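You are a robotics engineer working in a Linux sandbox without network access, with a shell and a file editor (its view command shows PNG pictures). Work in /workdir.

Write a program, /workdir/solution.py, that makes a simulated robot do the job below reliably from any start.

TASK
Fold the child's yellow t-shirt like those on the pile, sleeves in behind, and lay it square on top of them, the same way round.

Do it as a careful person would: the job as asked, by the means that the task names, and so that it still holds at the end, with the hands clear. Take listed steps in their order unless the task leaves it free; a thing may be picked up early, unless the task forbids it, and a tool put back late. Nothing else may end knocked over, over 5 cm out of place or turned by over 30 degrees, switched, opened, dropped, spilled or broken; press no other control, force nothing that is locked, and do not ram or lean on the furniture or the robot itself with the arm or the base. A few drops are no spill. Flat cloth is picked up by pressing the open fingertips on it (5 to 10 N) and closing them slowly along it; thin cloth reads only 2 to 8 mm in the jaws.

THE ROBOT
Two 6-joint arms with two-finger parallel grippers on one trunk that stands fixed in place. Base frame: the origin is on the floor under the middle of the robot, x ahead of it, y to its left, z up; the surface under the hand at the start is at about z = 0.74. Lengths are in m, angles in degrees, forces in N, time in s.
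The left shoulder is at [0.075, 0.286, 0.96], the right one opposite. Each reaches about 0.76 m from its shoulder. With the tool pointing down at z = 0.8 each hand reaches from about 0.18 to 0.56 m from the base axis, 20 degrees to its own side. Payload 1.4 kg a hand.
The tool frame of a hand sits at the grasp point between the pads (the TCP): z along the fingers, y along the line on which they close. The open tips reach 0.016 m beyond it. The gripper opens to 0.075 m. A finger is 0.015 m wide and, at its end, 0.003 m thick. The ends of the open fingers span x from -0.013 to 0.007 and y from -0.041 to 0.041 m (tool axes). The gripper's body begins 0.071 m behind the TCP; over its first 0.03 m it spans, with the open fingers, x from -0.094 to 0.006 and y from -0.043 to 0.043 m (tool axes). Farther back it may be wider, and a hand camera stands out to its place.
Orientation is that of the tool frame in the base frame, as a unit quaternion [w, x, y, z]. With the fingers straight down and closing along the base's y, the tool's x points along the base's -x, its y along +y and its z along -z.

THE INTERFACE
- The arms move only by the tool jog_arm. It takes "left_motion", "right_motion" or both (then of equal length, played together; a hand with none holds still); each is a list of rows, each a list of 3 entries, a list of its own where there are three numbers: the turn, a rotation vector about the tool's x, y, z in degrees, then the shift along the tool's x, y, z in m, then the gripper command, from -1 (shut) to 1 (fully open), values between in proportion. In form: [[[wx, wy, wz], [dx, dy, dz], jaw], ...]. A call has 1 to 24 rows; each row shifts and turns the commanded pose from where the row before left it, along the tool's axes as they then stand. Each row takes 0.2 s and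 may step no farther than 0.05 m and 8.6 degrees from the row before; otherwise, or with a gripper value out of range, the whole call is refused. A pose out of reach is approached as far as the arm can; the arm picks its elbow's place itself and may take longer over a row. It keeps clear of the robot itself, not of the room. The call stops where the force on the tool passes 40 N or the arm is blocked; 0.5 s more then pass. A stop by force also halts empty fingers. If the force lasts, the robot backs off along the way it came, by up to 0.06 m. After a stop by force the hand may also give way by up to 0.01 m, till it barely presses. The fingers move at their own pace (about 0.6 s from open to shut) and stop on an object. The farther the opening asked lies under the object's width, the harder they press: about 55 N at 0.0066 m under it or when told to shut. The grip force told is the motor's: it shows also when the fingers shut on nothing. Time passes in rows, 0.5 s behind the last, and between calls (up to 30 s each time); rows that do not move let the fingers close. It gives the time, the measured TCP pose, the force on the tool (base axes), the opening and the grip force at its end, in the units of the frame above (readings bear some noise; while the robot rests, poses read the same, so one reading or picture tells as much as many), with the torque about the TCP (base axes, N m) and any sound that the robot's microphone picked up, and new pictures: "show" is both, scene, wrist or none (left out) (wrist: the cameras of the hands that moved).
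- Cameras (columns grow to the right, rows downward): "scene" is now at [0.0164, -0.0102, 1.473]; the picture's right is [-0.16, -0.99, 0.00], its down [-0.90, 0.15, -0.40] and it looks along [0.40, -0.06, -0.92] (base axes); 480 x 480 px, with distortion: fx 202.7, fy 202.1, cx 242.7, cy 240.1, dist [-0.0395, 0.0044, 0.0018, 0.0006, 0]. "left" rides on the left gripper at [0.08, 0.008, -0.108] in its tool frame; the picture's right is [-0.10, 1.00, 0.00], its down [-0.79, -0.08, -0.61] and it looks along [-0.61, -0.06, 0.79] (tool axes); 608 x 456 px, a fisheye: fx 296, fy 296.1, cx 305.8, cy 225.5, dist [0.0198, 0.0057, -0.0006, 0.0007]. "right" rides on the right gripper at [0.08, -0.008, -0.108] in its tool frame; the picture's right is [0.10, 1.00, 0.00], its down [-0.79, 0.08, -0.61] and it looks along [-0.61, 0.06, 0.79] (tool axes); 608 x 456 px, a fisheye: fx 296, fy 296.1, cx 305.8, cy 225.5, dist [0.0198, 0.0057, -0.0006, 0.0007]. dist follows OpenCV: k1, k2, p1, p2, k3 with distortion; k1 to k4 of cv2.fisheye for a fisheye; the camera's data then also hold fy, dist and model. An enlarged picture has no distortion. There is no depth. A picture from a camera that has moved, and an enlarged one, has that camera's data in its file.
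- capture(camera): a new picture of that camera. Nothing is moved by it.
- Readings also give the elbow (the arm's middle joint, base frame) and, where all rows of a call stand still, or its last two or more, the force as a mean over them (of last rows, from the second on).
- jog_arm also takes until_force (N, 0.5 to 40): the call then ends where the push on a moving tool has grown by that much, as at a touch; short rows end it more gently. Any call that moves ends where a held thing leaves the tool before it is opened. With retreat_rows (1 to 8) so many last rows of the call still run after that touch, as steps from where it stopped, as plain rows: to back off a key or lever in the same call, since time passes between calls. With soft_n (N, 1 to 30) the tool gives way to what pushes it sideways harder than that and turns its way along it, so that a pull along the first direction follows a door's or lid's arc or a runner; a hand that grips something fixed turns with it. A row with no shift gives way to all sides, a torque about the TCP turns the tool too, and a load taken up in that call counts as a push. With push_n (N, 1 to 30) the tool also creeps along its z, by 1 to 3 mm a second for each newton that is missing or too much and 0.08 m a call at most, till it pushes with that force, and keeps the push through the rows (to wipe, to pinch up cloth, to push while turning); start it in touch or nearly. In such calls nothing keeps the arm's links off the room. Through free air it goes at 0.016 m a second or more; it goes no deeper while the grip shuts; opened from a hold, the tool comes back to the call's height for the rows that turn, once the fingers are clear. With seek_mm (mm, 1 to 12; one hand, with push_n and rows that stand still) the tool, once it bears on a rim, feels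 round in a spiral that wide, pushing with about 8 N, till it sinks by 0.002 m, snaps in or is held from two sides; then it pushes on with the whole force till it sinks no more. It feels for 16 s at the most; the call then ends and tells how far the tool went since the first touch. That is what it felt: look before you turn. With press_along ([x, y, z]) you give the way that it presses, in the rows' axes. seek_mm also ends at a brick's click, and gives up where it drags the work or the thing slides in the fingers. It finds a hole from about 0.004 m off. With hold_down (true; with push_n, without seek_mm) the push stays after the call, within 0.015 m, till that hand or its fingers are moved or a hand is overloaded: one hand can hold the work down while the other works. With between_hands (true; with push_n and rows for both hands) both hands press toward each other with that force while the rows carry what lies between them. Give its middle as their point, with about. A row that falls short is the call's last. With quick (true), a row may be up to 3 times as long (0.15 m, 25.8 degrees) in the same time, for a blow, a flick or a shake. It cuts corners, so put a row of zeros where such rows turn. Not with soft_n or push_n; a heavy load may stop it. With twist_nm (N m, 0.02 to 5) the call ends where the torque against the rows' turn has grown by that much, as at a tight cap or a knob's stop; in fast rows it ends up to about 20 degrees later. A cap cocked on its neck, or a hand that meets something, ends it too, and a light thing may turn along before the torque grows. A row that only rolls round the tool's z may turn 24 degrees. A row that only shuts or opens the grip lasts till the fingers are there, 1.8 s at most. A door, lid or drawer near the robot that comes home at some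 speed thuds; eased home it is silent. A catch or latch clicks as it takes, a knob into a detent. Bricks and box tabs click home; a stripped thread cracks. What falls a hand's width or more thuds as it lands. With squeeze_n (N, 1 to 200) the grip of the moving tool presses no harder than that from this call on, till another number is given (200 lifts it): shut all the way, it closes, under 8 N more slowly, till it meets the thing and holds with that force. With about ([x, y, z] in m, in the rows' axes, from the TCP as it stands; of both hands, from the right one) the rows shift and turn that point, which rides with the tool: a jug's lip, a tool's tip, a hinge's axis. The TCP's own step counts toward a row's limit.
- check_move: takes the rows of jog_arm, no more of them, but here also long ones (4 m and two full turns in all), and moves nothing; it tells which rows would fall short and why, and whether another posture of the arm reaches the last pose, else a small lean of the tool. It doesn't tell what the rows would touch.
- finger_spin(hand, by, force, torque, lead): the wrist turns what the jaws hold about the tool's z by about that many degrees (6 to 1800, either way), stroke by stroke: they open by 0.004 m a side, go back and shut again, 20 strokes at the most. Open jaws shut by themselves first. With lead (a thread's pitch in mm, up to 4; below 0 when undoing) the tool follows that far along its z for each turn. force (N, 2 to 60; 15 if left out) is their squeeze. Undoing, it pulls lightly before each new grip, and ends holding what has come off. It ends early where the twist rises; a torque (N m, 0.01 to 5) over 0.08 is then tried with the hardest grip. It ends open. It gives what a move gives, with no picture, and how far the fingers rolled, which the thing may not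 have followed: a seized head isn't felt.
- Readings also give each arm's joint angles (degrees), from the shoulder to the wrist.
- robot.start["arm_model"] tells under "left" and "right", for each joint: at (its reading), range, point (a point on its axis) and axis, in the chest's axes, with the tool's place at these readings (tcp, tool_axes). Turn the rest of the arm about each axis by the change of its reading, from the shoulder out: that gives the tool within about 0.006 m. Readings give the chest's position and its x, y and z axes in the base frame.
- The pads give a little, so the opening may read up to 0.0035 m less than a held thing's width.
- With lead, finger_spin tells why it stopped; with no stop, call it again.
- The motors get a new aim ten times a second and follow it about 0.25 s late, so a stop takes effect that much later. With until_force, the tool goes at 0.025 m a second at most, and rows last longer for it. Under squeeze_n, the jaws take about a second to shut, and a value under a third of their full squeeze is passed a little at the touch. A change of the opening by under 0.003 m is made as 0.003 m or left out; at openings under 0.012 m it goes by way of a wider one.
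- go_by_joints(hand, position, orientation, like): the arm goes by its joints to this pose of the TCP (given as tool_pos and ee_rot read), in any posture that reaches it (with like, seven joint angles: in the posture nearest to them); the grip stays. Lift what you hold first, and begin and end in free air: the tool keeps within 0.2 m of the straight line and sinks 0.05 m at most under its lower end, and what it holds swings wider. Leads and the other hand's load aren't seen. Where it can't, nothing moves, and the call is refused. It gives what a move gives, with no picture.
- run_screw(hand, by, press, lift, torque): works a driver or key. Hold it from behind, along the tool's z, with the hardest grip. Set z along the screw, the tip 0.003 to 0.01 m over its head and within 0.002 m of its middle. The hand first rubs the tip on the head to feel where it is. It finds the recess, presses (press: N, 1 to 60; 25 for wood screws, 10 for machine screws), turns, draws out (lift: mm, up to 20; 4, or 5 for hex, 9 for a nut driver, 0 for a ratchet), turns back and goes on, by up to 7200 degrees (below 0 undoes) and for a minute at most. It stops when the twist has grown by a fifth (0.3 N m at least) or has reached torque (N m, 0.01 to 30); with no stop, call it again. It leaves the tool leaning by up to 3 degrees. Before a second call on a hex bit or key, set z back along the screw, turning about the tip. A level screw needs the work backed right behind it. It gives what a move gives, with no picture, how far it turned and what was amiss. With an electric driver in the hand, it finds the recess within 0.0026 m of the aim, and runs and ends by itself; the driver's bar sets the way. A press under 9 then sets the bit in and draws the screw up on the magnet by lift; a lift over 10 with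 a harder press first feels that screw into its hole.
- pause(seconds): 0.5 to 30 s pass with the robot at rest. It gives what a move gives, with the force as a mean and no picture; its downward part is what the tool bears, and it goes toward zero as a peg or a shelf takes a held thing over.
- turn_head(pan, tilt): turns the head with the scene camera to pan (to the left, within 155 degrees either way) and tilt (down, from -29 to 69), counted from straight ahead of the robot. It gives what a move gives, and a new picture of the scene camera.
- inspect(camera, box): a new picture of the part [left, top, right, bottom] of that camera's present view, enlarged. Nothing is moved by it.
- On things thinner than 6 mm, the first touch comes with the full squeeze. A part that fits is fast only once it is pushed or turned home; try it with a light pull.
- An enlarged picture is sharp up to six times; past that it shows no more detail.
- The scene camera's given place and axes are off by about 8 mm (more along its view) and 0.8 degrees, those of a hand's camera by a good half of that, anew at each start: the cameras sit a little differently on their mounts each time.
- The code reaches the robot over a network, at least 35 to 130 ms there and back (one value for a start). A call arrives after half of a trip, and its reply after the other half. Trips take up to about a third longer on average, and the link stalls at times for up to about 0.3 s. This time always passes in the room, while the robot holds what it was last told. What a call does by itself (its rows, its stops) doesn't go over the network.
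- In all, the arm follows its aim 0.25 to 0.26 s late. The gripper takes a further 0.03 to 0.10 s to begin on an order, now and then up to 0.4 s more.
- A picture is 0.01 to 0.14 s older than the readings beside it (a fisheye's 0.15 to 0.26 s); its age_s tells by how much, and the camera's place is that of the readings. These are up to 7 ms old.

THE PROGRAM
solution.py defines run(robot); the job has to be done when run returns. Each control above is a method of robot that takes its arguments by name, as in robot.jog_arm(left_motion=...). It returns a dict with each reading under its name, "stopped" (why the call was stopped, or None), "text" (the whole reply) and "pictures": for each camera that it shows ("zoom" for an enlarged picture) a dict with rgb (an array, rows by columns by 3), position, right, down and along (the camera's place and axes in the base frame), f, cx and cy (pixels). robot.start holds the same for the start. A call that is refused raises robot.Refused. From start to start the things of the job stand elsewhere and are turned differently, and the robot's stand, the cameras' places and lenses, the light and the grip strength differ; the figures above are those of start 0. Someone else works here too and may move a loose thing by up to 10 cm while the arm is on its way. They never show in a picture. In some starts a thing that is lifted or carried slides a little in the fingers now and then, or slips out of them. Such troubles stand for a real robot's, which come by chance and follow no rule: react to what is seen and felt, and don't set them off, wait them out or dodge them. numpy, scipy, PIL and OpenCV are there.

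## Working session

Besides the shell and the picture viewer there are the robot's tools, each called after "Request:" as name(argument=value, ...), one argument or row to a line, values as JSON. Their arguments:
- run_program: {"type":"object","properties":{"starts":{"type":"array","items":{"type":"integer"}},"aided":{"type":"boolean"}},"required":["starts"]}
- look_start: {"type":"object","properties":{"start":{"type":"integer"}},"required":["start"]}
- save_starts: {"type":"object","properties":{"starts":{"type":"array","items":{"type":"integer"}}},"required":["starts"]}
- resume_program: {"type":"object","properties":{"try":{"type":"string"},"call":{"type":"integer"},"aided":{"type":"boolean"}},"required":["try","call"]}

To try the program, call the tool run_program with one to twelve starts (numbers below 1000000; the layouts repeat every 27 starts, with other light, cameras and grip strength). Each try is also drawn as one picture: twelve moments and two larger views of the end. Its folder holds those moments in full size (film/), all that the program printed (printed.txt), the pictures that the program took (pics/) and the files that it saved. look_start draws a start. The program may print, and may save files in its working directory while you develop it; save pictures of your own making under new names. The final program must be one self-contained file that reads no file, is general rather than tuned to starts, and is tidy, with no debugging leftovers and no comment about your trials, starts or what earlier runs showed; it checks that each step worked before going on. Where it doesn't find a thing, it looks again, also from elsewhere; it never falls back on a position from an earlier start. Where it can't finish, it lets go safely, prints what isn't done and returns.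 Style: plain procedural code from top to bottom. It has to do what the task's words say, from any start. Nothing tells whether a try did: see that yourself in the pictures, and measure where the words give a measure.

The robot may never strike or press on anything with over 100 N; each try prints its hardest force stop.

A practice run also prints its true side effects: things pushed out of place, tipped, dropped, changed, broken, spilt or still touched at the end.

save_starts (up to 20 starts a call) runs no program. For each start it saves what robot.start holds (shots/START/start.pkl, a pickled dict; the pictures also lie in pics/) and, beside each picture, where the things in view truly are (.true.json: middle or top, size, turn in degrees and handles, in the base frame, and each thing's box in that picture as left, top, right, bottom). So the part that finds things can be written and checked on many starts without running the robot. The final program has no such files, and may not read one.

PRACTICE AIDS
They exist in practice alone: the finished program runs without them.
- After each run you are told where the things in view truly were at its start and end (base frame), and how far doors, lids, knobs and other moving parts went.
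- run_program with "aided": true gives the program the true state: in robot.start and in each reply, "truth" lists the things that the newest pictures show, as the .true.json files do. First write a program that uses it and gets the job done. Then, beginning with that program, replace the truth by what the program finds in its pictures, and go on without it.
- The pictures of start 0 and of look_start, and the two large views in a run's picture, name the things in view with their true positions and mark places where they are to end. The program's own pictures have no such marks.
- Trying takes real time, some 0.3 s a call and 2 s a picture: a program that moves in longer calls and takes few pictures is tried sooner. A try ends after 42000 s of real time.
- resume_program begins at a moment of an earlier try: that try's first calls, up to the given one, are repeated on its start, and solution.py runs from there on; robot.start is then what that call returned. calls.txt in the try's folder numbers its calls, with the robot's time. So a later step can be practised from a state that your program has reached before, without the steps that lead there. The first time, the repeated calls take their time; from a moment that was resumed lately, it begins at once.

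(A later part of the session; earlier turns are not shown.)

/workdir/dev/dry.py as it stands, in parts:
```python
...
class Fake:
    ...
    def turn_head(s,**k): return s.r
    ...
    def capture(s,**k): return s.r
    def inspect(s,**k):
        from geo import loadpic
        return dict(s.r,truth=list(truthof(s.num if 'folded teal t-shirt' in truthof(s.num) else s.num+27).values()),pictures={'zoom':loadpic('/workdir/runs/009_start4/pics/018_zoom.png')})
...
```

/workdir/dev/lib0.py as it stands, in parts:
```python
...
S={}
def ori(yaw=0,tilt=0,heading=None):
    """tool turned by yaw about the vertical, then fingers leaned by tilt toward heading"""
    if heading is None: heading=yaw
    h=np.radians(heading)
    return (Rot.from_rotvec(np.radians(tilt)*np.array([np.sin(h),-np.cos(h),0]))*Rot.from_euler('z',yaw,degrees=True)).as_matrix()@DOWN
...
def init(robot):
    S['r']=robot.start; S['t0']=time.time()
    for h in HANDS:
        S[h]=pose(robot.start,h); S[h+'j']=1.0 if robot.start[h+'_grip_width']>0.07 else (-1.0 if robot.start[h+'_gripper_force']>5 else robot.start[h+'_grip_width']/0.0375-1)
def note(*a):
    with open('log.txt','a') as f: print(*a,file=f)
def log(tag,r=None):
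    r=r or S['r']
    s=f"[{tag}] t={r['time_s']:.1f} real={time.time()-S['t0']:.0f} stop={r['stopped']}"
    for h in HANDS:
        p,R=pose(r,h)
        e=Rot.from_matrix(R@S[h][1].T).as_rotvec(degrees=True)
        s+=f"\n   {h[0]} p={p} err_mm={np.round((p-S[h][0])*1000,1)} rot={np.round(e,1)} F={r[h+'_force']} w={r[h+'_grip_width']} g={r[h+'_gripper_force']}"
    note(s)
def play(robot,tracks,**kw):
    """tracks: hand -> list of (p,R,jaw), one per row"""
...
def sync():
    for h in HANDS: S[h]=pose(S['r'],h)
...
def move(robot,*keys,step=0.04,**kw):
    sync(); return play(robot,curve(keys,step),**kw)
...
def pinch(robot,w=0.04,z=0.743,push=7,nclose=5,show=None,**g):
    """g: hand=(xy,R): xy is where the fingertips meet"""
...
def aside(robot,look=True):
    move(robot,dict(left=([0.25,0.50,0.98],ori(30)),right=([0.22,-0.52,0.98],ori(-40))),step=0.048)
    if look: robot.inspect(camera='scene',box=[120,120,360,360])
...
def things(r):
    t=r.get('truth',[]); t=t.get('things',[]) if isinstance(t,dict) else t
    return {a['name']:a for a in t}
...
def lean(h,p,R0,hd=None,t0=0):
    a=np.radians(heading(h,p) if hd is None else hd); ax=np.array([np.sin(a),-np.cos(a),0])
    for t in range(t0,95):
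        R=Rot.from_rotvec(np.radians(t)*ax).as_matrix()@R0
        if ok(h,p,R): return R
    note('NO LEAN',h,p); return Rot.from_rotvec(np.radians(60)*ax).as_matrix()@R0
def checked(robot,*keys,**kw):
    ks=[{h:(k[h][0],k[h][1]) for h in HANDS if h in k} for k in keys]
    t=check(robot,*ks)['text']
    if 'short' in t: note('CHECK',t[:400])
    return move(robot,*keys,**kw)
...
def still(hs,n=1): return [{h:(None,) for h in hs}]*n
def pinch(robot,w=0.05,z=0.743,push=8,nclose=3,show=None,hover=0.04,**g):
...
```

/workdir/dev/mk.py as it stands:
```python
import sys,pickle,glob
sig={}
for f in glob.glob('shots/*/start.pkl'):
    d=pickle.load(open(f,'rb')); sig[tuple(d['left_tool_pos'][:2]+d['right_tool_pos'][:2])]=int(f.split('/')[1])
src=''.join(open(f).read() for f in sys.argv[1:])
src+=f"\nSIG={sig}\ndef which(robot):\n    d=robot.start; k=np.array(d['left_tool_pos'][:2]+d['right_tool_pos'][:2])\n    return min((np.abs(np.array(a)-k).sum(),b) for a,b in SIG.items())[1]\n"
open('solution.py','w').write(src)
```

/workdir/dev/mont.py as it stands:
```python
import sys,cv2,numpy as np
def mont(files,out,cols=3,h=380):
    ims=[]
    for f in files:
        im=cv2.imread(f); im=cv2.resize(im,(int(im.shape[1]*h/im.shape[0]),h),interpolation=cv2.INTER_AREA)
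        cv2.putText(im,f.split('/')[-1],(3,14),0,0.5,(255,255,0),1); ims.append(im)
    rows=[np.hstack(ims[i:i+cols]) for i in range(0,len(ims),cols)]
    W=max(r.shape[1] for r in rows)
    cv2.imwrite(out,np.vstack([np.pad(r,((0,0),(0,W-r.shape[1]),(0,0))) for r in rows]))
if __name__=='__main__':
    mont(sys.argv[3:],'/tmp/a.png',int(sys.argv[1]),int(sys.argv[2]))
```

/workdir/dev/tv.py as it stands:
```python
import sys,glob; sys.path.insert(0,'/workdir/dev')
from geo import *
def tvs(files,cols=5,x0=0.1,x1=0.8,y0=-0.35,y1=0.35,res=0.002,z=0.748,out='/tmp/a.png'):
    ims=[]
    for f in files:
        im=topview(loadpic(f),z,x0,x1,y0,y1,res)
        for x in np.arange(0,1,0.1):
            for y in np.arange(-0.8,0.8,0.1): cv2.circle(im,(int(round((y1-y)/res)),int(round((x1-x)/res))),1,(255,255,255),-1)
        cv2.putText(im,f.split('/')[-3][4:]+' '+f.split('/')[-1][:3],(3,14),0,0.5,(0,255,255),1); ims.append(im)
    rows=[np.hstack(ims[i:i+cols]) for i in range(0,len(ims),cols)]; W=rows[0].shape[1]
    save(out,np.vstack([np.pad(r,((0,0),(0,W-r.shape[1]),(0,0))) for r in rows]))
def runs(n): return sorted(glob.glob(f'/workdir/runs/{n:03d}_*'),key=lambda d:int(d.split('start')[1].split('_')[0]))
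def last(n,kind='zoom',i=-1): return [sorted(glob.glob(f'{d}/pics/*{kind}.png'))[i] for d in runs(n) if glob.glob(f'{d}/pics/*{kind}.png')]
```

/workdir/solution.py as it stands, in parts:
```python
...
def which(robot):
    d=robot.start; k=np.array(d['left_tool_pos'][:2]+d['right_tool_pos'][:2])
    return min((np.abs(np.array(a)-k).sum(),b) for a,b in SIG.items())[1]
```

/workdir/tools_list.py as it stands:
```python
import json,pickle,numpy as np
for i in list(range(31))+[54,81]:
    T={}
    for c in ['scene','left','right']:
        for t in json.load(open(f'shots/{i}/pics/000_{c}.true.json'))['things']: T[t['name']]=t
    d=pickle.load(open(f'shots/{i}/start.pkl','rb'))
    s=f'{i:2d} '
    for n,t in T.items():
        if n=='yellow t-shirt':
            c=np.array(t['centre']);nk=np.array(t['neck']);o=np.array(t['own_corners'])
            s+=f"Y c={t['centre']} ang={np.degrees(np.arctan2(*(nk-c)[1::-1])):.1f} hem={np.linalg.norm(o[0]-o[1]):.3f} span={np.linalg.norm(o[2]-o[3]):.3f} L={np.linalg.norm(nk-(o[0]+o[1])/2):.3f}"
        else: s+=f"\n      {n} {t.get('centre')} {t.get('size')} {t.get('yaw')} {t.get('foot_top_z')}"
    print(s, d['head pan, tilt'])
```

```bash
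cd /workdir; for d in runs/010_start{0,4,6,9,20,21,24,26}; do echo $d $(ls $d/pics | tr '\n' ' '); done; python3 - <<'E'
import sys; sys.path.insert(0,'dev')
from tv import *
fs=[]
for n in (0,6,20,21,24,26):
    z=sorted(glob.glob(f'runs/010_start{n}/pics/*zoom.png')); print(n,[a[-12:] for a in z])
    fs+= [z[2]]
for n in (0,6,20,21,24,26):
    z=sorted(glob.glob(f'runs/010_start{n}/pics/*zoom.png'))
    fs+= [z[4]]
tvs(['/workdir/'+f for f in fs],cols=6,x0=0.15,x1=0.75,y0=-0.25,y1=0.2,res=0.0016)
E
```

```text
runs/010_start0 000_left.json 000_left.png 000_right.json 000_right.png 000_scene.json 000_scene.png 001_scene.json 001_scene.png 003_zoom.json 003_zoom.png 004_zoom.json 004_zoom.png 010_left.json 010_left.png 010_right.json 010_right.png 013_left.json 013_left.png 013_right.json 013_right.png 013_scene.json 013_scene.png 015_left.json 015_left.png 015_right.json 015_right.png 015_scene.json 015_scene.png 017_left.json 017_left.png 017_right.json 017_right.png 017_scene.json 017_scene.png 022_zoom.json 022_zoom.png 028_left.json 028_left.png 028_right.json 028_right.png 031_left.json 031_left.png 031_right.json 031_right.png 031_scene.json 031_scene.png 033_left.json 033_left.png 033_right.json 033_right.png 033_scene.json 033_scene.png 037_zoom.json 037_zoom.png 038_zoom.json 038_zoom.png 044_right.json 044_right.png 048_left.json 048_left.png 049_zoom.json 049_zoom.png 052_left.json 052_left.png 054_right.json 054_right.png 055_left.json 055_left.png 061_zoom.json 061_zoom.png
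runs/010_start4 000_left.json 000_left.png 000_right.json 000_right.png 000_scene.json 000_scene.png 001_scene.json 001_scene.png 003_zoom.json 003_zoom.png 004_zoom.json 004_zoom.png 010_left.json 010_left.png 010_right.json 010_right.png 013_left.json 013_left.png 013_right.json 013_right.png 013_scene.json 013_scene.png 015_left.json 015_left.png 015_right.json 015_right.png 015_scene.json 015_scene.png 017_left.json 017_left.png 017_right.json 017_right.png 017_scene.json 017_scene.png 022_zoom.json 022_zoom.png 023_zoom.json 023_zoom.png 029_right.json 029_right.png 033_left.json 033_left.png 034_zoom.json 034_zoom.png 038_left.json 038_left.png 040_right.json 040_right.png 041_left.json 041_left.png 046_zoom.json 046_zoom.png
runs/010_start6 000_left.json 000_left.png 000_right.json 000_right.png 000_scene.json 000_scene.png 001_scene.json 001_scene.png 003_zoom.json 003_zoom.png 004_zoom.json 004_zoom.png 010_left.json 010_left.png 010_right.json 010_right.png 013_left.json 013_left.png 013_right.json 013_right.png 013_scene.json 013_scene.png 015_left.json 015_left.png 015_right.json 015_right.png 015_scene.json 015_scene.png 017_left.json 017_left.png 017_right.json 017_right.png 017_scene.json 017_scene.png 022_zoom.json 022_zoom.png 028_left.json 028_left.png 028_right.json 028_right.png 031_left.json 031_left.png 031_right.json 031_right.png 031_scene.json 031_scene.png 033_left.json 033_left.png 033_right.json 033_right.png 033_scene.json 033_scene.png 037_zoom.json 037_zoom.png 038_zoom.json 038_zoom.png 044_right.json 044_right.png 048_left.json 048_left.png 049_zoom.json 049_zoom.png 053_left.json 053_left.png 055_right.json 055_right.png 056_left.json 056_left.png 061_zoom.json 061_zoom.png
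runs/010_start9 000_left.json 000_left.png 000_right.json 000_right.png 000_scene.json 000_scene.png 001_scene.json 001_scene.png 003_zoom.json 003_zoom.png 004_zoom.json 004_zoom.png 010_left.json 010_left.png 010_right.json 010_right.png 013_left.json 013_left.png 013_right.json 013_right.png 013_scene.json 013_scene.png 015_left.json 015_left.png 015_right.json 015_right.png 015_scene.json 015_scene.png 017_left.json 017_left.png 017_right.json 017_right.png 017_scene.json 017_scene.png 022_zoom.json 022_zoom.png 023_zoom.json 023_zoom.png 029_right.json 029_right.png 033_left.json 033_left.png 034_zoom.json 034_zoom.png 037_left.json 037_left.png 039_right.json 039_right.png 041_left.json 041_left.png 046_zoom.json 046_zoom.png
runs/010_start20 000_left.json 000_left.png 000_right.json 000_right.png 000_scene.json 000_scene.png 001_scene.json 001_scene.png 003_zoom.json 003_zoom.png 004_zoom.json 004_zoom.png 010_left.json 010_left.png 010_right.json 010_right.png 013_left.json 013_left.png 013_right.json 013_right.png 013_scene.json 013_scene.png 015_left.json 015_left.png 015_right.json 015_right.png 015_scene.json 015_scene.png 017_left.json 017_left.png 017_right.json 017_right.png 017_scene.json 017_scene.png 022_zoom.json 022_zoom.png 027_left.json 027_left.png 027_right.json 027_right.png 030_left.json 030_left.png 030_right.json 030_right.png 030_scene.json 030_scene.png 032_left.json 032_left.png 032_right.json 032_right.png 032_scene.json 032_scene.png 035_zoom.json 035_zoom.png 036_zoom.json 036_zoom.png 042_right.json 042_right.png 046_left.json 046_left.png 047_zoom.json 047_zoom.png 050_left.json 050_left.png 052_right.json 052_right.png 054_left.json 054_left.png 059_zoom.json 059_zoom.png
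runs/010_start21 000_left.json 000_left.png 000_right.json 000_right.png 000_scene.json 000_scene.png 001_scene.json 001_scene.png 003_zoom.json 003_zoom.png 004_zoom.json 004_zoom.png 010_left.json 010_left.png 010_right.json 010_right.png 013_left.json 013_left.png 013_right.json 013_right.png 013_scene.json 013_scene.png 015_left.json 015_left.png 015_right.json 015_right.png 015_scene.json 015_scene.png 017_left.json 017_left.png 017_right.json 017_right.png 017_scene.json 017_scene.png 022_zoom.json 022_zoom.png 028_left.json 028_left.png 028_right.json 028_right.png 031_left.json 031_left.png 031_right.json 031_right.png 031_scene.json 031_scene.png 033_left.json 033_left.png 033_right.json 033_right.png 033_scene.json 033_scene.png 037_zoom.json 037_zoom.png 038_zoom.json 038_zoom.png 044_right.json 044_right.png 048_left.json 048_left.png 049_zoom.json 049_zoom.png 052_left.json 052_left.png 054_right.json 054_right.png 056_left.json 056_left.png 061_zoom.json 061_zoom.png
runs/010_start24 000_left.json 000_left.png 000_right.json 000_right.png 000_scene.json 000_scene.png 001_scene.json 001_scene.png 003_zoom.json 003_zoom.png 004_zoom.json 004_zoom.png 010_left.json 010_left.png 010_right.json 010_right.png 013_left.json 013_left.png 013_right.json 013_right.png 013_scene.json 013_scene.png 015_left.json 015_left.png 015_right.json 015_right.png 015_scene.json 015_scene.png 017_left.json 017_left.png 017_right.json 017_right.png 017_scene.json 017_scene.png 022_zoom.json 022_zoom.png 028_left.json 028_left.png 028_right.json 028_right.png 031_left.json 031_left.png 031_right.json 031_right.png 031_scene.json 031_scene.png 033_left.json 033_left.png 033_right.json 033_right.png 033_scene.json 033_scene.png 037_zoom.json 037_zoom.png 038_zoom.json 038_zoom.png 044_right.json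 044_right.png 048_left.json 048_left.png 049_zoom.json 049_zoom.png 052_left.json 052_left.png 054_right.json 054_right.png 056_left.json 056_left.png 061_zoom.json 061_zoom.png
runs/010_start26 000_left.json 000_left.png 000_right.json 000_right.png 000_scene.json 000_scene.png 001_scene.json 001_scene.png 003_zoom.json 003_zoom.png 004_zoom.json 004_zoom.png 010_left.json 010_left.png 010_right.json 010_right.png 013_left.json 013_left.png 013_right.json 013_right.png 013_scene.json 013_scene.png 015_left.json 015_left.png 015_right.json 015_right.png 015_scene.json 015_scene.png 017_left.json 017_left.png 017_right.json 017_right.png 017_scene.json 017_scene.png 022_zoom.json 022_zoom.png 027_left.json 027_left.png 027_right.json 027_right.png 030_left.json 030_left.png 030_right.json 030_right.png 030_scene.json 030_scene.png 032_left.json 032_left.png 032_right.json 032_right.png 032_scene.json 032_scene.png 036_zoom.json 036_zoom.png 037_zoom.json 037_zoom.png 043_right.json 043_right.png 047_left.json 047_left.png 048_zoom.json 048_zoom.png 052_left.json 052_left.png 054_right.json 054_right.png 055_left.json 055_left.png 060_zoom.json 060_zoom.png
0 ['003_zoom.png', '004_zoom.png', '022_zoom.png', '037_zoom.png', '038_zoom.png', '049_zoom.png', '061_zoom.png']
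6 ['003_zoom.png', '004_zoom.png', '022_zoom.png', '037_zoom.png', '038_zoom.png', '049_zoom.png', '061_zoom.png']
20 ['003_zoom.png', '004_zoom.png', '022_zoom.png', '035_zoom.png', '036_zoom.png', '047_zoom.png', '059_zoom.png']
21 ['003_zoom.png', '004_zoom.png', '022_zoom.png', '037_zoom.png', '038_zoom.png', '049_zoom.png', '061_zoom.png']
24 ['003_zoom.png', '004_zoom.png', '022_zoom.png', '037_zoom.png', '038_zoom.png', '049_zoom.png', '061_zoom.png']
26 ['003_zoom.png', '004_zoom.png', '022_zoom.png', '036_zoom.png', '037_zoom.png', '048_zoom.png', '060_zoom.png']
```

View /tmp/a.png

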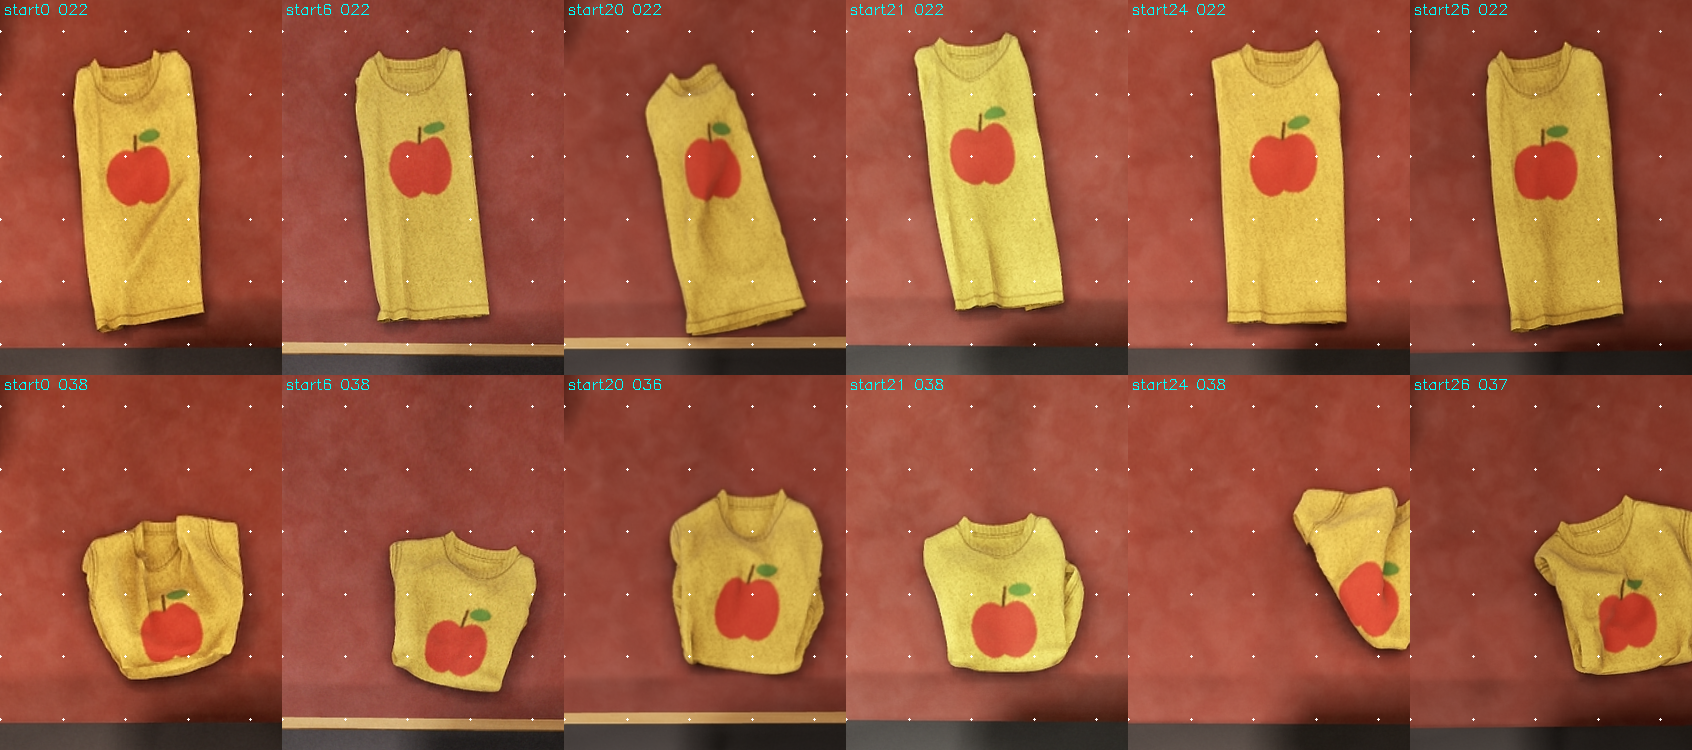

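```bash
cd /workdir/runs; python3 ../dev/mont.py 4 340 010_start0/pics/031_{left,right}.png 010_start21/pics/031_{left,right}.png 010_start20/pics/030_{left,right}.png 010_start6/pics/031_{left,right}.png 010_start21/pics/{048,052,056}_left.png 010_start21/pics/054_right.png 010_start20/pics/{046,050,054}_left.png 010_start20/pics/052_right.png
```

```text
(no output)
```

View /tmp/a.png

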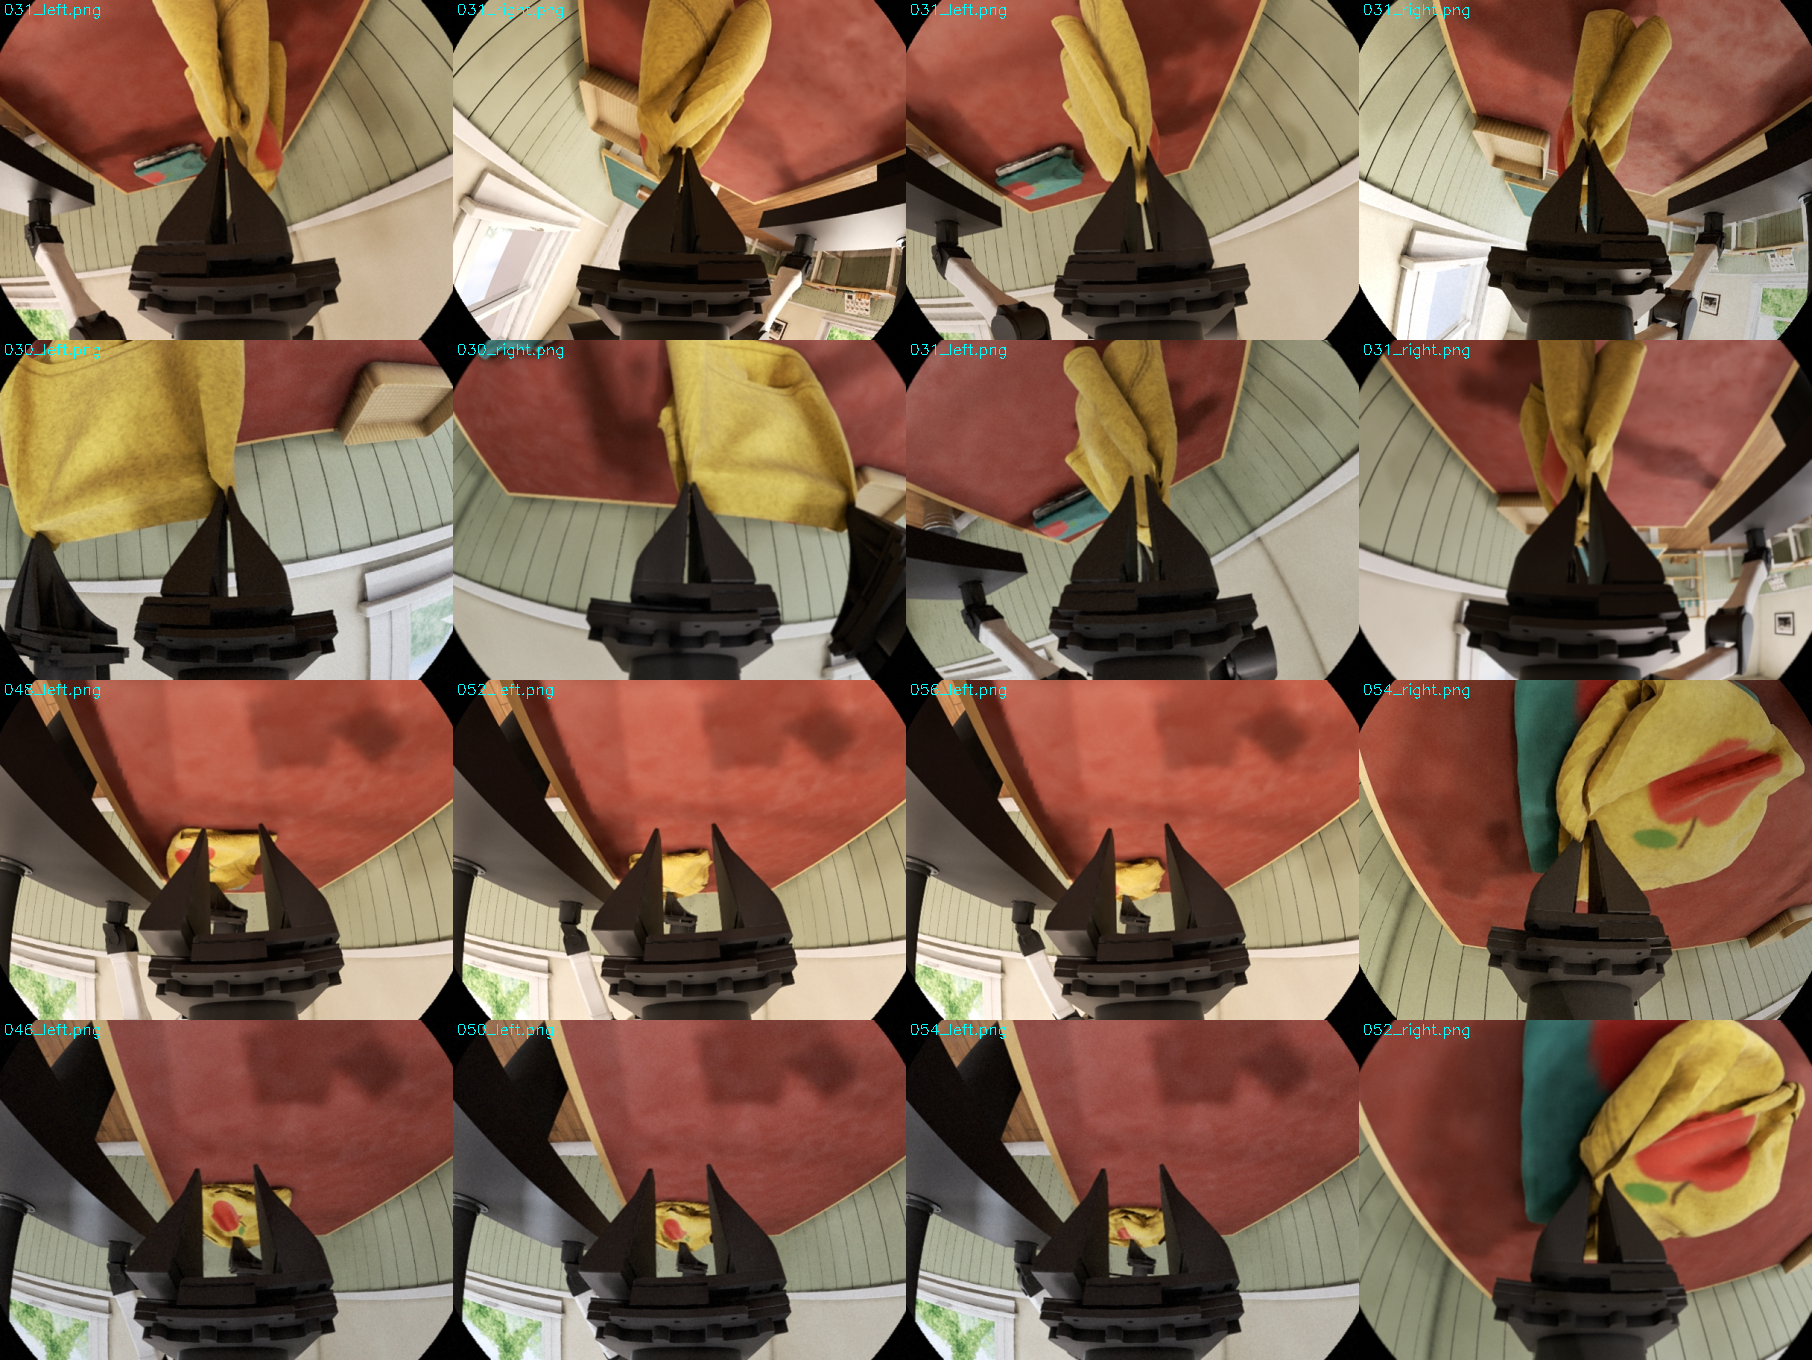

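```bash
cd /workdir; python3 tools_list.py | head -40; cat shots/0/pics/000_scene.true.json | head -c 2500
```

```text
 0 Y c=[0.4, -0.06, 0.742] ang=0.0 hem=0.333 span=0.505 L=0.435 [-9.3, 66.4]
 1 Y c=[0.452, 0.035, 0.742] ang=-1.7 hem=0.333 span=0.504 L=0.435
      folded teal t-shirt [0.369, -0.398, 0.771] [0.189, 0.229, 0.021] -93.0 [0.761, 0.782]
      folded white t-shirt [0.379, -0.398, 0.75] [0.189, 0.229, 0.021] -96.0 [0.738, 0.762] [2.6, 66.7]
 2 Y c=[0.499, -0.017, 0.742] ang=-3.4 hem=0.333 span=0.505 L=0.435 [-9.6, 64.7]
 3 Y c=[0.488, -0.017, 0.742] ang=0.6 hem=0.333 span=0.505 L=0.435
      folded teal t-shirt [0.354, -0.462, 0.771] [0.189, 0.229, 0.021] -87.0 [0.761, 0.782]
      folded white t-shirt [0.365, -0.457, 0.75] [0.189, 0.229, 0.021] -90.0 [0.738, 0.762] [4.6, 65.1]
 4 Y c=[0.421, -0.012, 0.742] ang=-1.4 hem=0.333 span=0.504 L=0.435
      folded teal t-shirt [0.422, -0.437, 0.771] [0.189, 0.229, 0.021] -105.0 [0.761, 0.782]
      folded white t-shirt [0.432, -0.436, 0.75] [0.189, 0.229, 0.021] -108.0 [0.738, 0.762] [-2.0, 67.6]
 5 Y c=[0.438, -0.013, 0.742] ang=4.2 hem=0.333 span=0.504 L=0.434
      folded teal t-shirt [0.441, -0.393, 0.771] [0.189, 0.229, 0.021] -65.0 [0.761, 0.782]
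      folded white t-shirt [0.448, -0.387, 0.75] [0.189, 0.229, 0.021] -68.0 [0.738, 0.762] [-2.7, 62.3]
 6 Y c=[0.461, -0.007, 0.742] ang=1.4 hem=0.333 span=0.504 L=0.434
      folded teal t-shirt [0.361, -0.462, 0.771] [0.189, 0.229, 0.021] -101.0 [0.761, 0.782]
      folded white t-shirt [0.371, -0.463, 0.75] [0.189, 0.229, 0.021] -104.0 [0.738, 0.762] [-4.5, 65.5]
 7 Y c=[0.466, -0.05, 0.742] ang=-0.6 hem=0.332 span=0.504 L=0.435
      folded teal t-shirt [0.389, -0.471, 0.771] [0.189, 0.229, 0.021] -88.0 [0.761, 0.782]
      folded white t-shirt [0.399, -0.467, 0.75] [0.189, 0.229, 0.021] -91.0 [0.738, 0.762] [-7.9, 63.5]
 8 Y c=[0.451, 0.041, 0.742] ang=3.4 hem=0.333 span=0.505 L=0.434
      folded teal t-shirt [0.35, -0.418, 0.771] [0.189, 0.229, 0.021] -79.0 [0.761, 0.782]
      folded white t-shirt [0.361, -0.406, 0.75] [0.189, 0.229, 0.021] -82.0 [0.738, 0.762] [7.9, 62.9]
 9 Y c=[0.429, 0.023, 0.742] ang=1.7 hem=0.333 span=0.505 L=0.435
      folded teal t-shirt [0.392, -0.407, 0.771] [0.189, 0.229, 0.021] -94.0 [0.761, 0.782]
      folded white t-shirt [0.402, -0.408, 0.75] [0.189, 0.229, 0.021] -97.0 [0.738, 0.762] [5.9, 68.0]
10 Y c=[0.556, 0.097, 0.742] ang=2.5 hem=0.332 span=0.504 L=0.434
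      folded teal t-shirt [0.554, -0.328, 0.771] [0.189, 0.229, 0.021] -111.0 [0.761, 0.782]
      folded white t-shirt [0.563, -0.325, 0.75] [0.189, 0.229, 0.021] -114.0 [0.738, 0.762] [10.5, 60.2]
11 Y c=[0.444, -0.122, 0.742] ang=0.8 hem=0.333 span=0.505 L=0.435
      folded teal t-shirt [0.414, -0.578, 0.771] [0.189, 0.229, 0.021] -70.0 [0.761, 0.782]
      folded white t-shirt [0.423, -0.569, 0.75] [0.189, 0.229, 0.021] -72.0 [0.738, 0.762] [-21.2, 66.0]
12 Y c=[0.419, -0.058, 0.742] ang=-4.5 hem=0.332 span=0.505 L=0.434
      folded teal t-shirt [0.321, -0.515, 0.771] [0.189, 0.229, 0.021] -104.0 [0.761, 0.782]
      folded white t-shirt [0.331, -0.515, 0.75] [0.189, 0.229, 0.021] -106.0 [0.738, 0.762] [-11.9, 62.9]
13 Y c=[0.511, -0.014, 0.742] ang=-1.7 hem=0.332 span=0.504 L=0.435
      folded teal t-shirt [0.418, -0.441, 0.771] [0.189, 0.229, 0.021] -101.0 [0.761, 0.782]
      folded white t-shirt [0.428, -0.443, 0.75] [0.189, 0.229, 0.021] -104.0 [0.738, 0.762] [-3.0, 63.9]
14 Y c=[0.443, 0.071, 0.742] ang=-1.7 hem=0.333 span=0.505 L=0.434
      folded teal t-shirt [0.434, -0.3, 0.771] [0.189, 0.229, 0.021] -87.0 [0.761, 0.782]
{"time_s": 0.0, "things": [{"name": "yellow t-shirt", "centre": [0.4, -0.06, 0.742], "corners": [[0.169, 0.107, 0.742], [0.168, -0.226, 0.742], [0.514, -0.313, 0.743], [0.515, 0.192, 0.743]], "top_z": 0.748, "own_corners": [[0.169, 0.107, 0.742], [0.168, -0.226, 0.742], [0.514, -0.313, 0.743], [0.515, 0.192, 0.743]], "lies_open": 1.0, "neck": [0.603, -0.06, 0.742], "box": [193, 184, 294, 281]}]}
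```

```bash
cd /workdir; cat > dev/e7.py <<'E'
def pl(robot,tag):
    r=robot.inspect(camera='scene',box=[170,110,430,370])
    for k,t in things(r).items():
        if 'folded' in k: note(tag,k,t)
    return things(r)
def run(robot):
    init(robot); n=which(robot)
    robot.turn_head(pan=-15,tilt=60); aside(robot,False)
    t=pl(robot,'before')['folded teal t-shirt']; pc=np.array(t['centre'][:2]); psi=t['yaw']+90
    d=np.array([np.cos(np.radians(psi)),np.sin(np.radians(psi))]); m=np.array([-d[1],d[0]])
    def k(xy,z,R,j): P=[*xy,z]; return dict(right=(P,lean('right',P,R),j))
    if n in (1,):   # push outward from the near edge
        R=ori(psi); a=pc-d*0.145
        checked(robot,k(a,0.86,R,1),k(a,0.765,R,1)); log('down')
        for i in range(3):
            checked(robot,k(a+d*0.035*(i+1),0.765,R,1),step=0.012); log('pushed')
    if n in (4,):   # push to the left from the right edge
        R=ori(psi+90); a=pc-m*0.125
        checked(robot,k(a,0.86,R,1),k(a,0.765,R,1)); log('down')
        for i in range(2):
            checked(robot,k(a+m*0.03*(i+1),0.765,R,1),step=0.012); log('pushed')
    if n in (6,):   # press and drag
        R=ori(psi); checked(robot,k(pc,0.86,R,1),k(pc,0.805,R,1)); sync()
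        play(robot,{'right':[(*S['right'],1)]*4},push_n=4); log('pressed'); sync()
        p,R=S['right']
        play(robot,{'right':[(p+np.array([0.01*i,0,0]),R,1) for i in range(1,9)]},push_n=4); log('dragged')
    if n in (9,):
        pinch(robot,z=0.782,right=(pc,ori(psi)),show='wrist')
        checked(robot,k(pc,0.85,ori(psi),-1),show='both'); log('lifted')
        move(robot,dict(right=(None,None,1)),*still(['right'],3))
    robot.capture(camera='right')
    p=np.array(S['r']['right_tool_pos']); move(robot,dict(right=([p[0],p[1],0.9],)))
    aside(robot,False); pl(robot,'after')
E
python3 dev/mk.py dev/lib0.py dev/e7.py
```

```text
(no output)
```

Request:
run_program(
  starts=[1,4,6,9],
  aided=true,
)

```text
start 1: the program ran to its end; ended at 14 s after 15 calls; force stops 0; side effects: tee pile was pushed out of place; picture: runs/011_start1/film.png
truly, at the start (base frame, m): yellow t-shirt middle [0.452, 0.035, 0.742], its own corners (two of the hem, then the upper outer ends) [[0.225, 0.208, 0.742], [0.216, -0.125, 0.742], [0.559, -0.22, 0.743], [0.574, 0.284, 0.743]], the middle of its top edge [0.655, 0.029, 0.742], 100% lying open; folded teal t-shirt middle [0.369, -0.398, 0.771], turned -93.0 degrees; folded white t-shirt middle [0.379, -0.398, 0.75], turned -96.0 degrees
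truly, at the end (base frame, m): yellow t-shirt middle [0.452, 0.035, 0.742], its own corners (two of the hem, then the upper outer ends) [[0.225, 0.208, 0.742], [0.216, -0.125, 0.742], [0.559, -0.22, 0.743], [0.574, 0.284, 0.743]], the middle of its top edge [0.655, 0.029, 0.742], 100% lying open; folded teal t-shirt middle [0.476, -0.408, 0.771], turned -91.0 degrees; folded white t-shirt middle [0.46, -0.405, 0.75], turned -95.0 degrees

start 4: the program ran to its end; ended at 16 s after 13 calls; force stops 0; side effects: tee pile was pushed out of place; picture: runs/011_start4/film.png
truly, at the start (base frame, m): yellow t-shirt middle [0.421, -0.012, 0.742], its own corners (two of the hem, then the upper outer ends) [[0.193, 0.16, 0.742], [0.186, -0.173, 0.742], [0.53, -0.267, 0.743], [0.541, 0.237, 0.743]], the middle of its top edge [0.624, -0.017, 0.742], 100% lying open; folded teal t-shirt middle [0.422, -0.437, 0.771], turned -105.0 degrees; folded white t-shirt middle [0.432, -0.436, 0.75], turned -108.0 degrees
truly, at the end (base frame, m): yellow t-shirt middle [0.421, -0.012, 0.742], its own corners (two of the hem, then the upper outer ends) [[0.193, 0.16, 0.742], [0.186, -0.173, 0.742], [0.53, -0.267, 0.743], [0.541, 0.237, 0.743]], the middle of its top edge [0.624, -0.017, 0.742], 100% lying open; folded teal t-shirt middle [0.439, -0.382, 0.771], turned -102.0 degrees; folded white t-shirt middle [0.448, -0.386, 0.75], turned -105.0 degrees

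start 6: the program ran to its end; ended at 12 s after 11 calls; force stops 0; side effects: none; picture: runs/011_start6/film.png
truly, at the start (base frame, m): yellow t-shirt middle [0.461, -0.007, 0.742], its own corners (two of the hem, then the upper outer ends) [[0.226, 0.154, 0.742], [0.234, -0.179, 0.742], [0.582, -0.256, 0.743], [0.57, 0.248, 0.743]], the middle of its top edge [0.664, -0.002, 0.742], 100% lying open; folded teal t-shirt middle [0.361, -0.462, 0.771], turned -101.0 degrees; folded white t-shirt middle [0.371, -0.463, 0.75], turned -104.0 degrees
truly, at the end (base frame, m): yellow t-shirt middle [0.461, -0.007, 0.742], its own corners (two of the hem, then the upper outer ends) [[0.226, 0.154, 0.742], [0.234, -0.179, 0.742], [0.582, -0.256, 0.743], [0.57, 0.248, 0.743]], the middle of its top edge [0.664, -0.002, 0.742], 100% lying open; folded teal t-shirt middle [0.395, -0.452, 0.771], turned -111.0 degrees; folded white t-shirt middle [0.403, -0.449, 0.75], turned -113.0 degrees

start 9: the program ran to its end; ended at 15 s after 14 calls; force stops 0; side effects: none; picture: runs/011_start9/film.png
truly, at the start (base frame, m): yellow t-shirt middle [0.429, 0.023, 0.742], its own corners (two of the hem, then the upper outer ends) [[0.193, 0.184, 0.742], [0.202, -0.149, 0.742], [0.55, -0.226, 0.743], [0.537, 0.279, 0.743]], the middle of its top edge [0.632, 0.029, 0.742], 100% lying open; folded teal t-shirt middle [0.392, -0.407, 0.771], turned -94.0 degrees; folded white t-shirt middle [0.402, -0.408, 0.75], turned -97.0 degrees
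truly, at the end (base frame, m): yellow t-shirt middle [0.429, 0.023, 0.742], its own corners (two of the hem, then the upper outer ends) [[0.193, 0.184, 0.742], [0.202, -0.149, 0.742], [0.55, -0.226, 0.743], [0.537, 0.279, 0.743]], the middle of its top edge [0.632, 0.029, 0.742], 100% lying open; folded teal t-shirt middle [0.392, -0.409, 0.771], turned -94.0 degrees; folded white t-shirt middle [0.402, -0.409, 0.75], turned -97.0 degrees
```

```bash
cd /workdir; for n in 1 4 6 9; do echo == $n; grep -v '^   l' runs/011_start$n/log.txt | cut -c1-260; done; python3 dev/mont.py 4 400 runs/011_start{1,4,6,9}/pics/*right.png
```

```text
== 1
before folded teal t-shirt {'name': 'folded teal t-shirt', 'centre': [0.369, -0.398, 0.771], 'size': [0.189, 0.229, 0.021], 'yaw': -93.0, 'tilt': 0, 'foot_top_z': [0.761, 0.782]}
before folded white t-shirt {'name': 'folded white t-shirt', 'centre': [0.379, -0.398, 0.75], 'size': [0.189, 0.229, 0.021], 'yaw': -96.0, 'tilt': 0, 'foot_top_z': [0.738, 0.762]}
[down] t=6.4 real=16 stop=None
   r p=[ 0.2124 -0.3822  0.7695] err_mm=[-11.8   8.2   4.5] rot=[1.4 1.7 0.5] F=[1.0, 0.1, 0.3] w=0.075 g=0.1
[pushed] t=8.1 real=23 stop=None
   r p=[ 0.2591 -0.3931  0.7648] err_mm=[-0.1 -0.9 -0.2] rot=[ 0.3 -0.1  1.1] F=[-2.7, -0.1, 4.3] w=0.075 g=0.0
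[pushed] t=9.3 real=29 stop=None
   r p=[ 0.2966 -0.3956  0.7653] err_mm=[ 2.5 -1.5  0.3] rot=[-0.2 -0.3  0.3] F=[-1.8, 0.1, 4.1] w=0.075 g=0.0
[pushed] t=10.5 real=37 stop=None
   r p=[ 0.331  -0.3984  0.7658] err_mm=[ 1.9 -2.5  0.8] rot=[-0.4 -0.7 -0.3] F=[-3.1, -0.4, 2.0] w=0.075 g=0.1
after folded teal t-shirt {'name': 'folded teal t-shirt', 'centre': [0.476, -0.408, 0.771], 'size': [0.189, 0.229, 0.021], 'yaw': -91.0, 'tilt': 0, 'foot_top_z': [0.761, 0.782]}
after folded white t-shirt {'name': 'folded white t-shirt', 'centre': [0.46, -0.405, 0.75], 'size': [0.189, 0.229, 0.021], 'yaw': -95.0, 'tilt': 0, 'foot_top_z': [0.738, 0.762]}
== 4
before folded teal t-shirt {'name': 'folded teal t-shirt', 'centre': [0.422, -0.437, 0.771], 'size': [0.189, 0.229, 0.021], 'yaw': -105.0, 'tilt': 0, 'foot_top_z': [0.761, 0.782]}
before folded white t-shirt {'name': 'folded white t-shirt', 'centre': [0.432, -0.436, 0.75], 'size': [0.189, 0.229, 0.021], 'yaw': -108.0, 'tilt': 0, 'foot_top_z': [0.738, 0.762]}
[down] t=8.2 real=23 stop=None
   r p=[ 0.3868 -0.5552  0.7721] err_mm=[-2.8  2.5  7.1] rot=[0.2 1.2 0.4] F=[-2.4, -0.9, 6.1] w=0.0747 g=0.0
[pushed] t=9.4 real=30 stop=None
   r p=[ 0.4024 -0.542   0.7669] err_mm=[  5.  -13.2   1.9] rot=[-3.2 -1.   0.6] F=[-0.6, -4.9, 8.6] w=0.0747 g=0.0
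[pushed] t=10.8 real=39 stop=None
   r p=[ 0.4116 -0.5006  0.7643] err_mm=[ 6.4 -0.8 -0.7] rot=[-0.3 -1.4  0.3] F=[1.7, -3.2, 5.4] w=0.0751 g=0.0
after folded teal t-shirt {'name': 'folded teal t-shirt', 'centre': [0.439, -0.382, 0.771], 'size': [0.189, 0.229, 0.021], 'yaw': -102.0, 'tilt': 0, 'foot_top_z': [0.761, 0.782]}
after folded white t-shirt {'name': 'folded white t-shirt', 'centre': [0.448, -0.386, 0.75], 'size': [0.189, 0.229, 0.021], 'yaw': -105.0, 'tilt': 0, 'foot_top_z': [0.738, 0.762]}
== 6
before folded teal t-shirt {'name': 'folded teal t-shirt', 'centre': [0.361, -0.462, 0.771], 'size': [0.189, 0.229, 0.021], 'yaw': -101.0, 'tilt': 0, 'foot_top_z': [0.761, 0.782]}
before folded white t-shirt {'name': 'folded white t-shirt', 'centre': [0.371, -0.463, 0.75], 'size': [0.189, 0.229, 0.021], 'yaw': -104.0, 'tilt': 0, 'foot_top_z': [0.738, 0.762]}
[pressed] t=7.0 real=18 stop=None
   r p=[ 0.356  -0.4602  0.8013] err_mm=[ 3.8 -2.3 -7.4] rot=[-0.4 -0.8 -0.1] F=[0.9, 0.2, 1.3] w=0.0751 g=0.1
[dragged] t=9.2 real=28 stop=None
   r p=[ 0.429  -0.4583  0.7947] err_mm=[-7.   1.9 -6.6] rot=[0.6 1.2 1.7] F=[-4.1, 0.3, 3.6] w=0.0748 g=0.0
after folded teal t-shirt {'name': 'folded teal t-shirt', 'centre': [0.395, -0.452, 0.771], 'size': [0.189, 0.229, 0.021], 'yaw': -111.0, 'tilt': 0, 'foot_top_z': [0.761, 0.782]}
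after folded white t-shirt {'name': 'folded white t-shirt', 'centre': [0.403, -0.449, 0.75], 'size': [0.189, 0.229, 0.021], 'yaw': -113.0, 'tilt': 0, 'foot_top_z': [0.738, 0.762]}
== 9
before folded teal t-shirt {'name': 'folded teal t-shirt', 'centre': [0.392, -0.407, 0.771], 'size': [0.189, 0.229, 0.021], 'yaw': -94.0, 'tilt': 0, 'foot_top_z': [0.761, 0.782]}
before folded white t-shirt {'name': 'folded white t-shirt', 'centre': [0.402, -0.408, 0.75], 'size': [0.189, 0.229, 0.021], 'yaw': -97.0, 'tilt': 0, 'foot_top_z': [0.738, 0.762]}
[above] t=6.8 real=17 stop=None
   r p=[ 0.389  -0.4042  0.8053] err_mm=[-0.   2.6  1.3] rot=[0.5 0.6 0.4] F=[-0.1, -0.4, 0.7] w=0.05 g=0.1
[pinched] t=9.3 real=28 stop=None
   r p=[ 0.3929 -0.4044  0.7909] err_mm=[  3.9  -0.2 -14.4] rot=[ 0.2 -1.4 -0. ] F=[1.6, 0.1, 8.1] w=0.0 g=45.5
[lifted] t=10.5 real=35 stop=None
   r p=[ 0.3951 -0.4087  0.8439] err_mm=[ 3.1 -1.7 -6.1] rot=[-0.5 -0.7  0.3] F=[-0.5, -0.2, -0.7] w=0.0 g=44.9
after folded teal t-shirt {'name': 'folded teal t-shirt', 'centre': [0.392, -0.409, 0.771], 'size': [0.189, 0.229, 0.021], 'yaw': -94.0, 'tilt': 0, 'foot_top_z': [0.761, 0.782]}
after folded white t-shirt {'name': 'folded white t-shirt', 'centre': [0.402, -0.409, 0.75], 'size': [0.189, 0.229, 0.021], 'yaw': -97.0, 'tilt': 0, 'foot_top_z': [0.738, 0.762]}
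```

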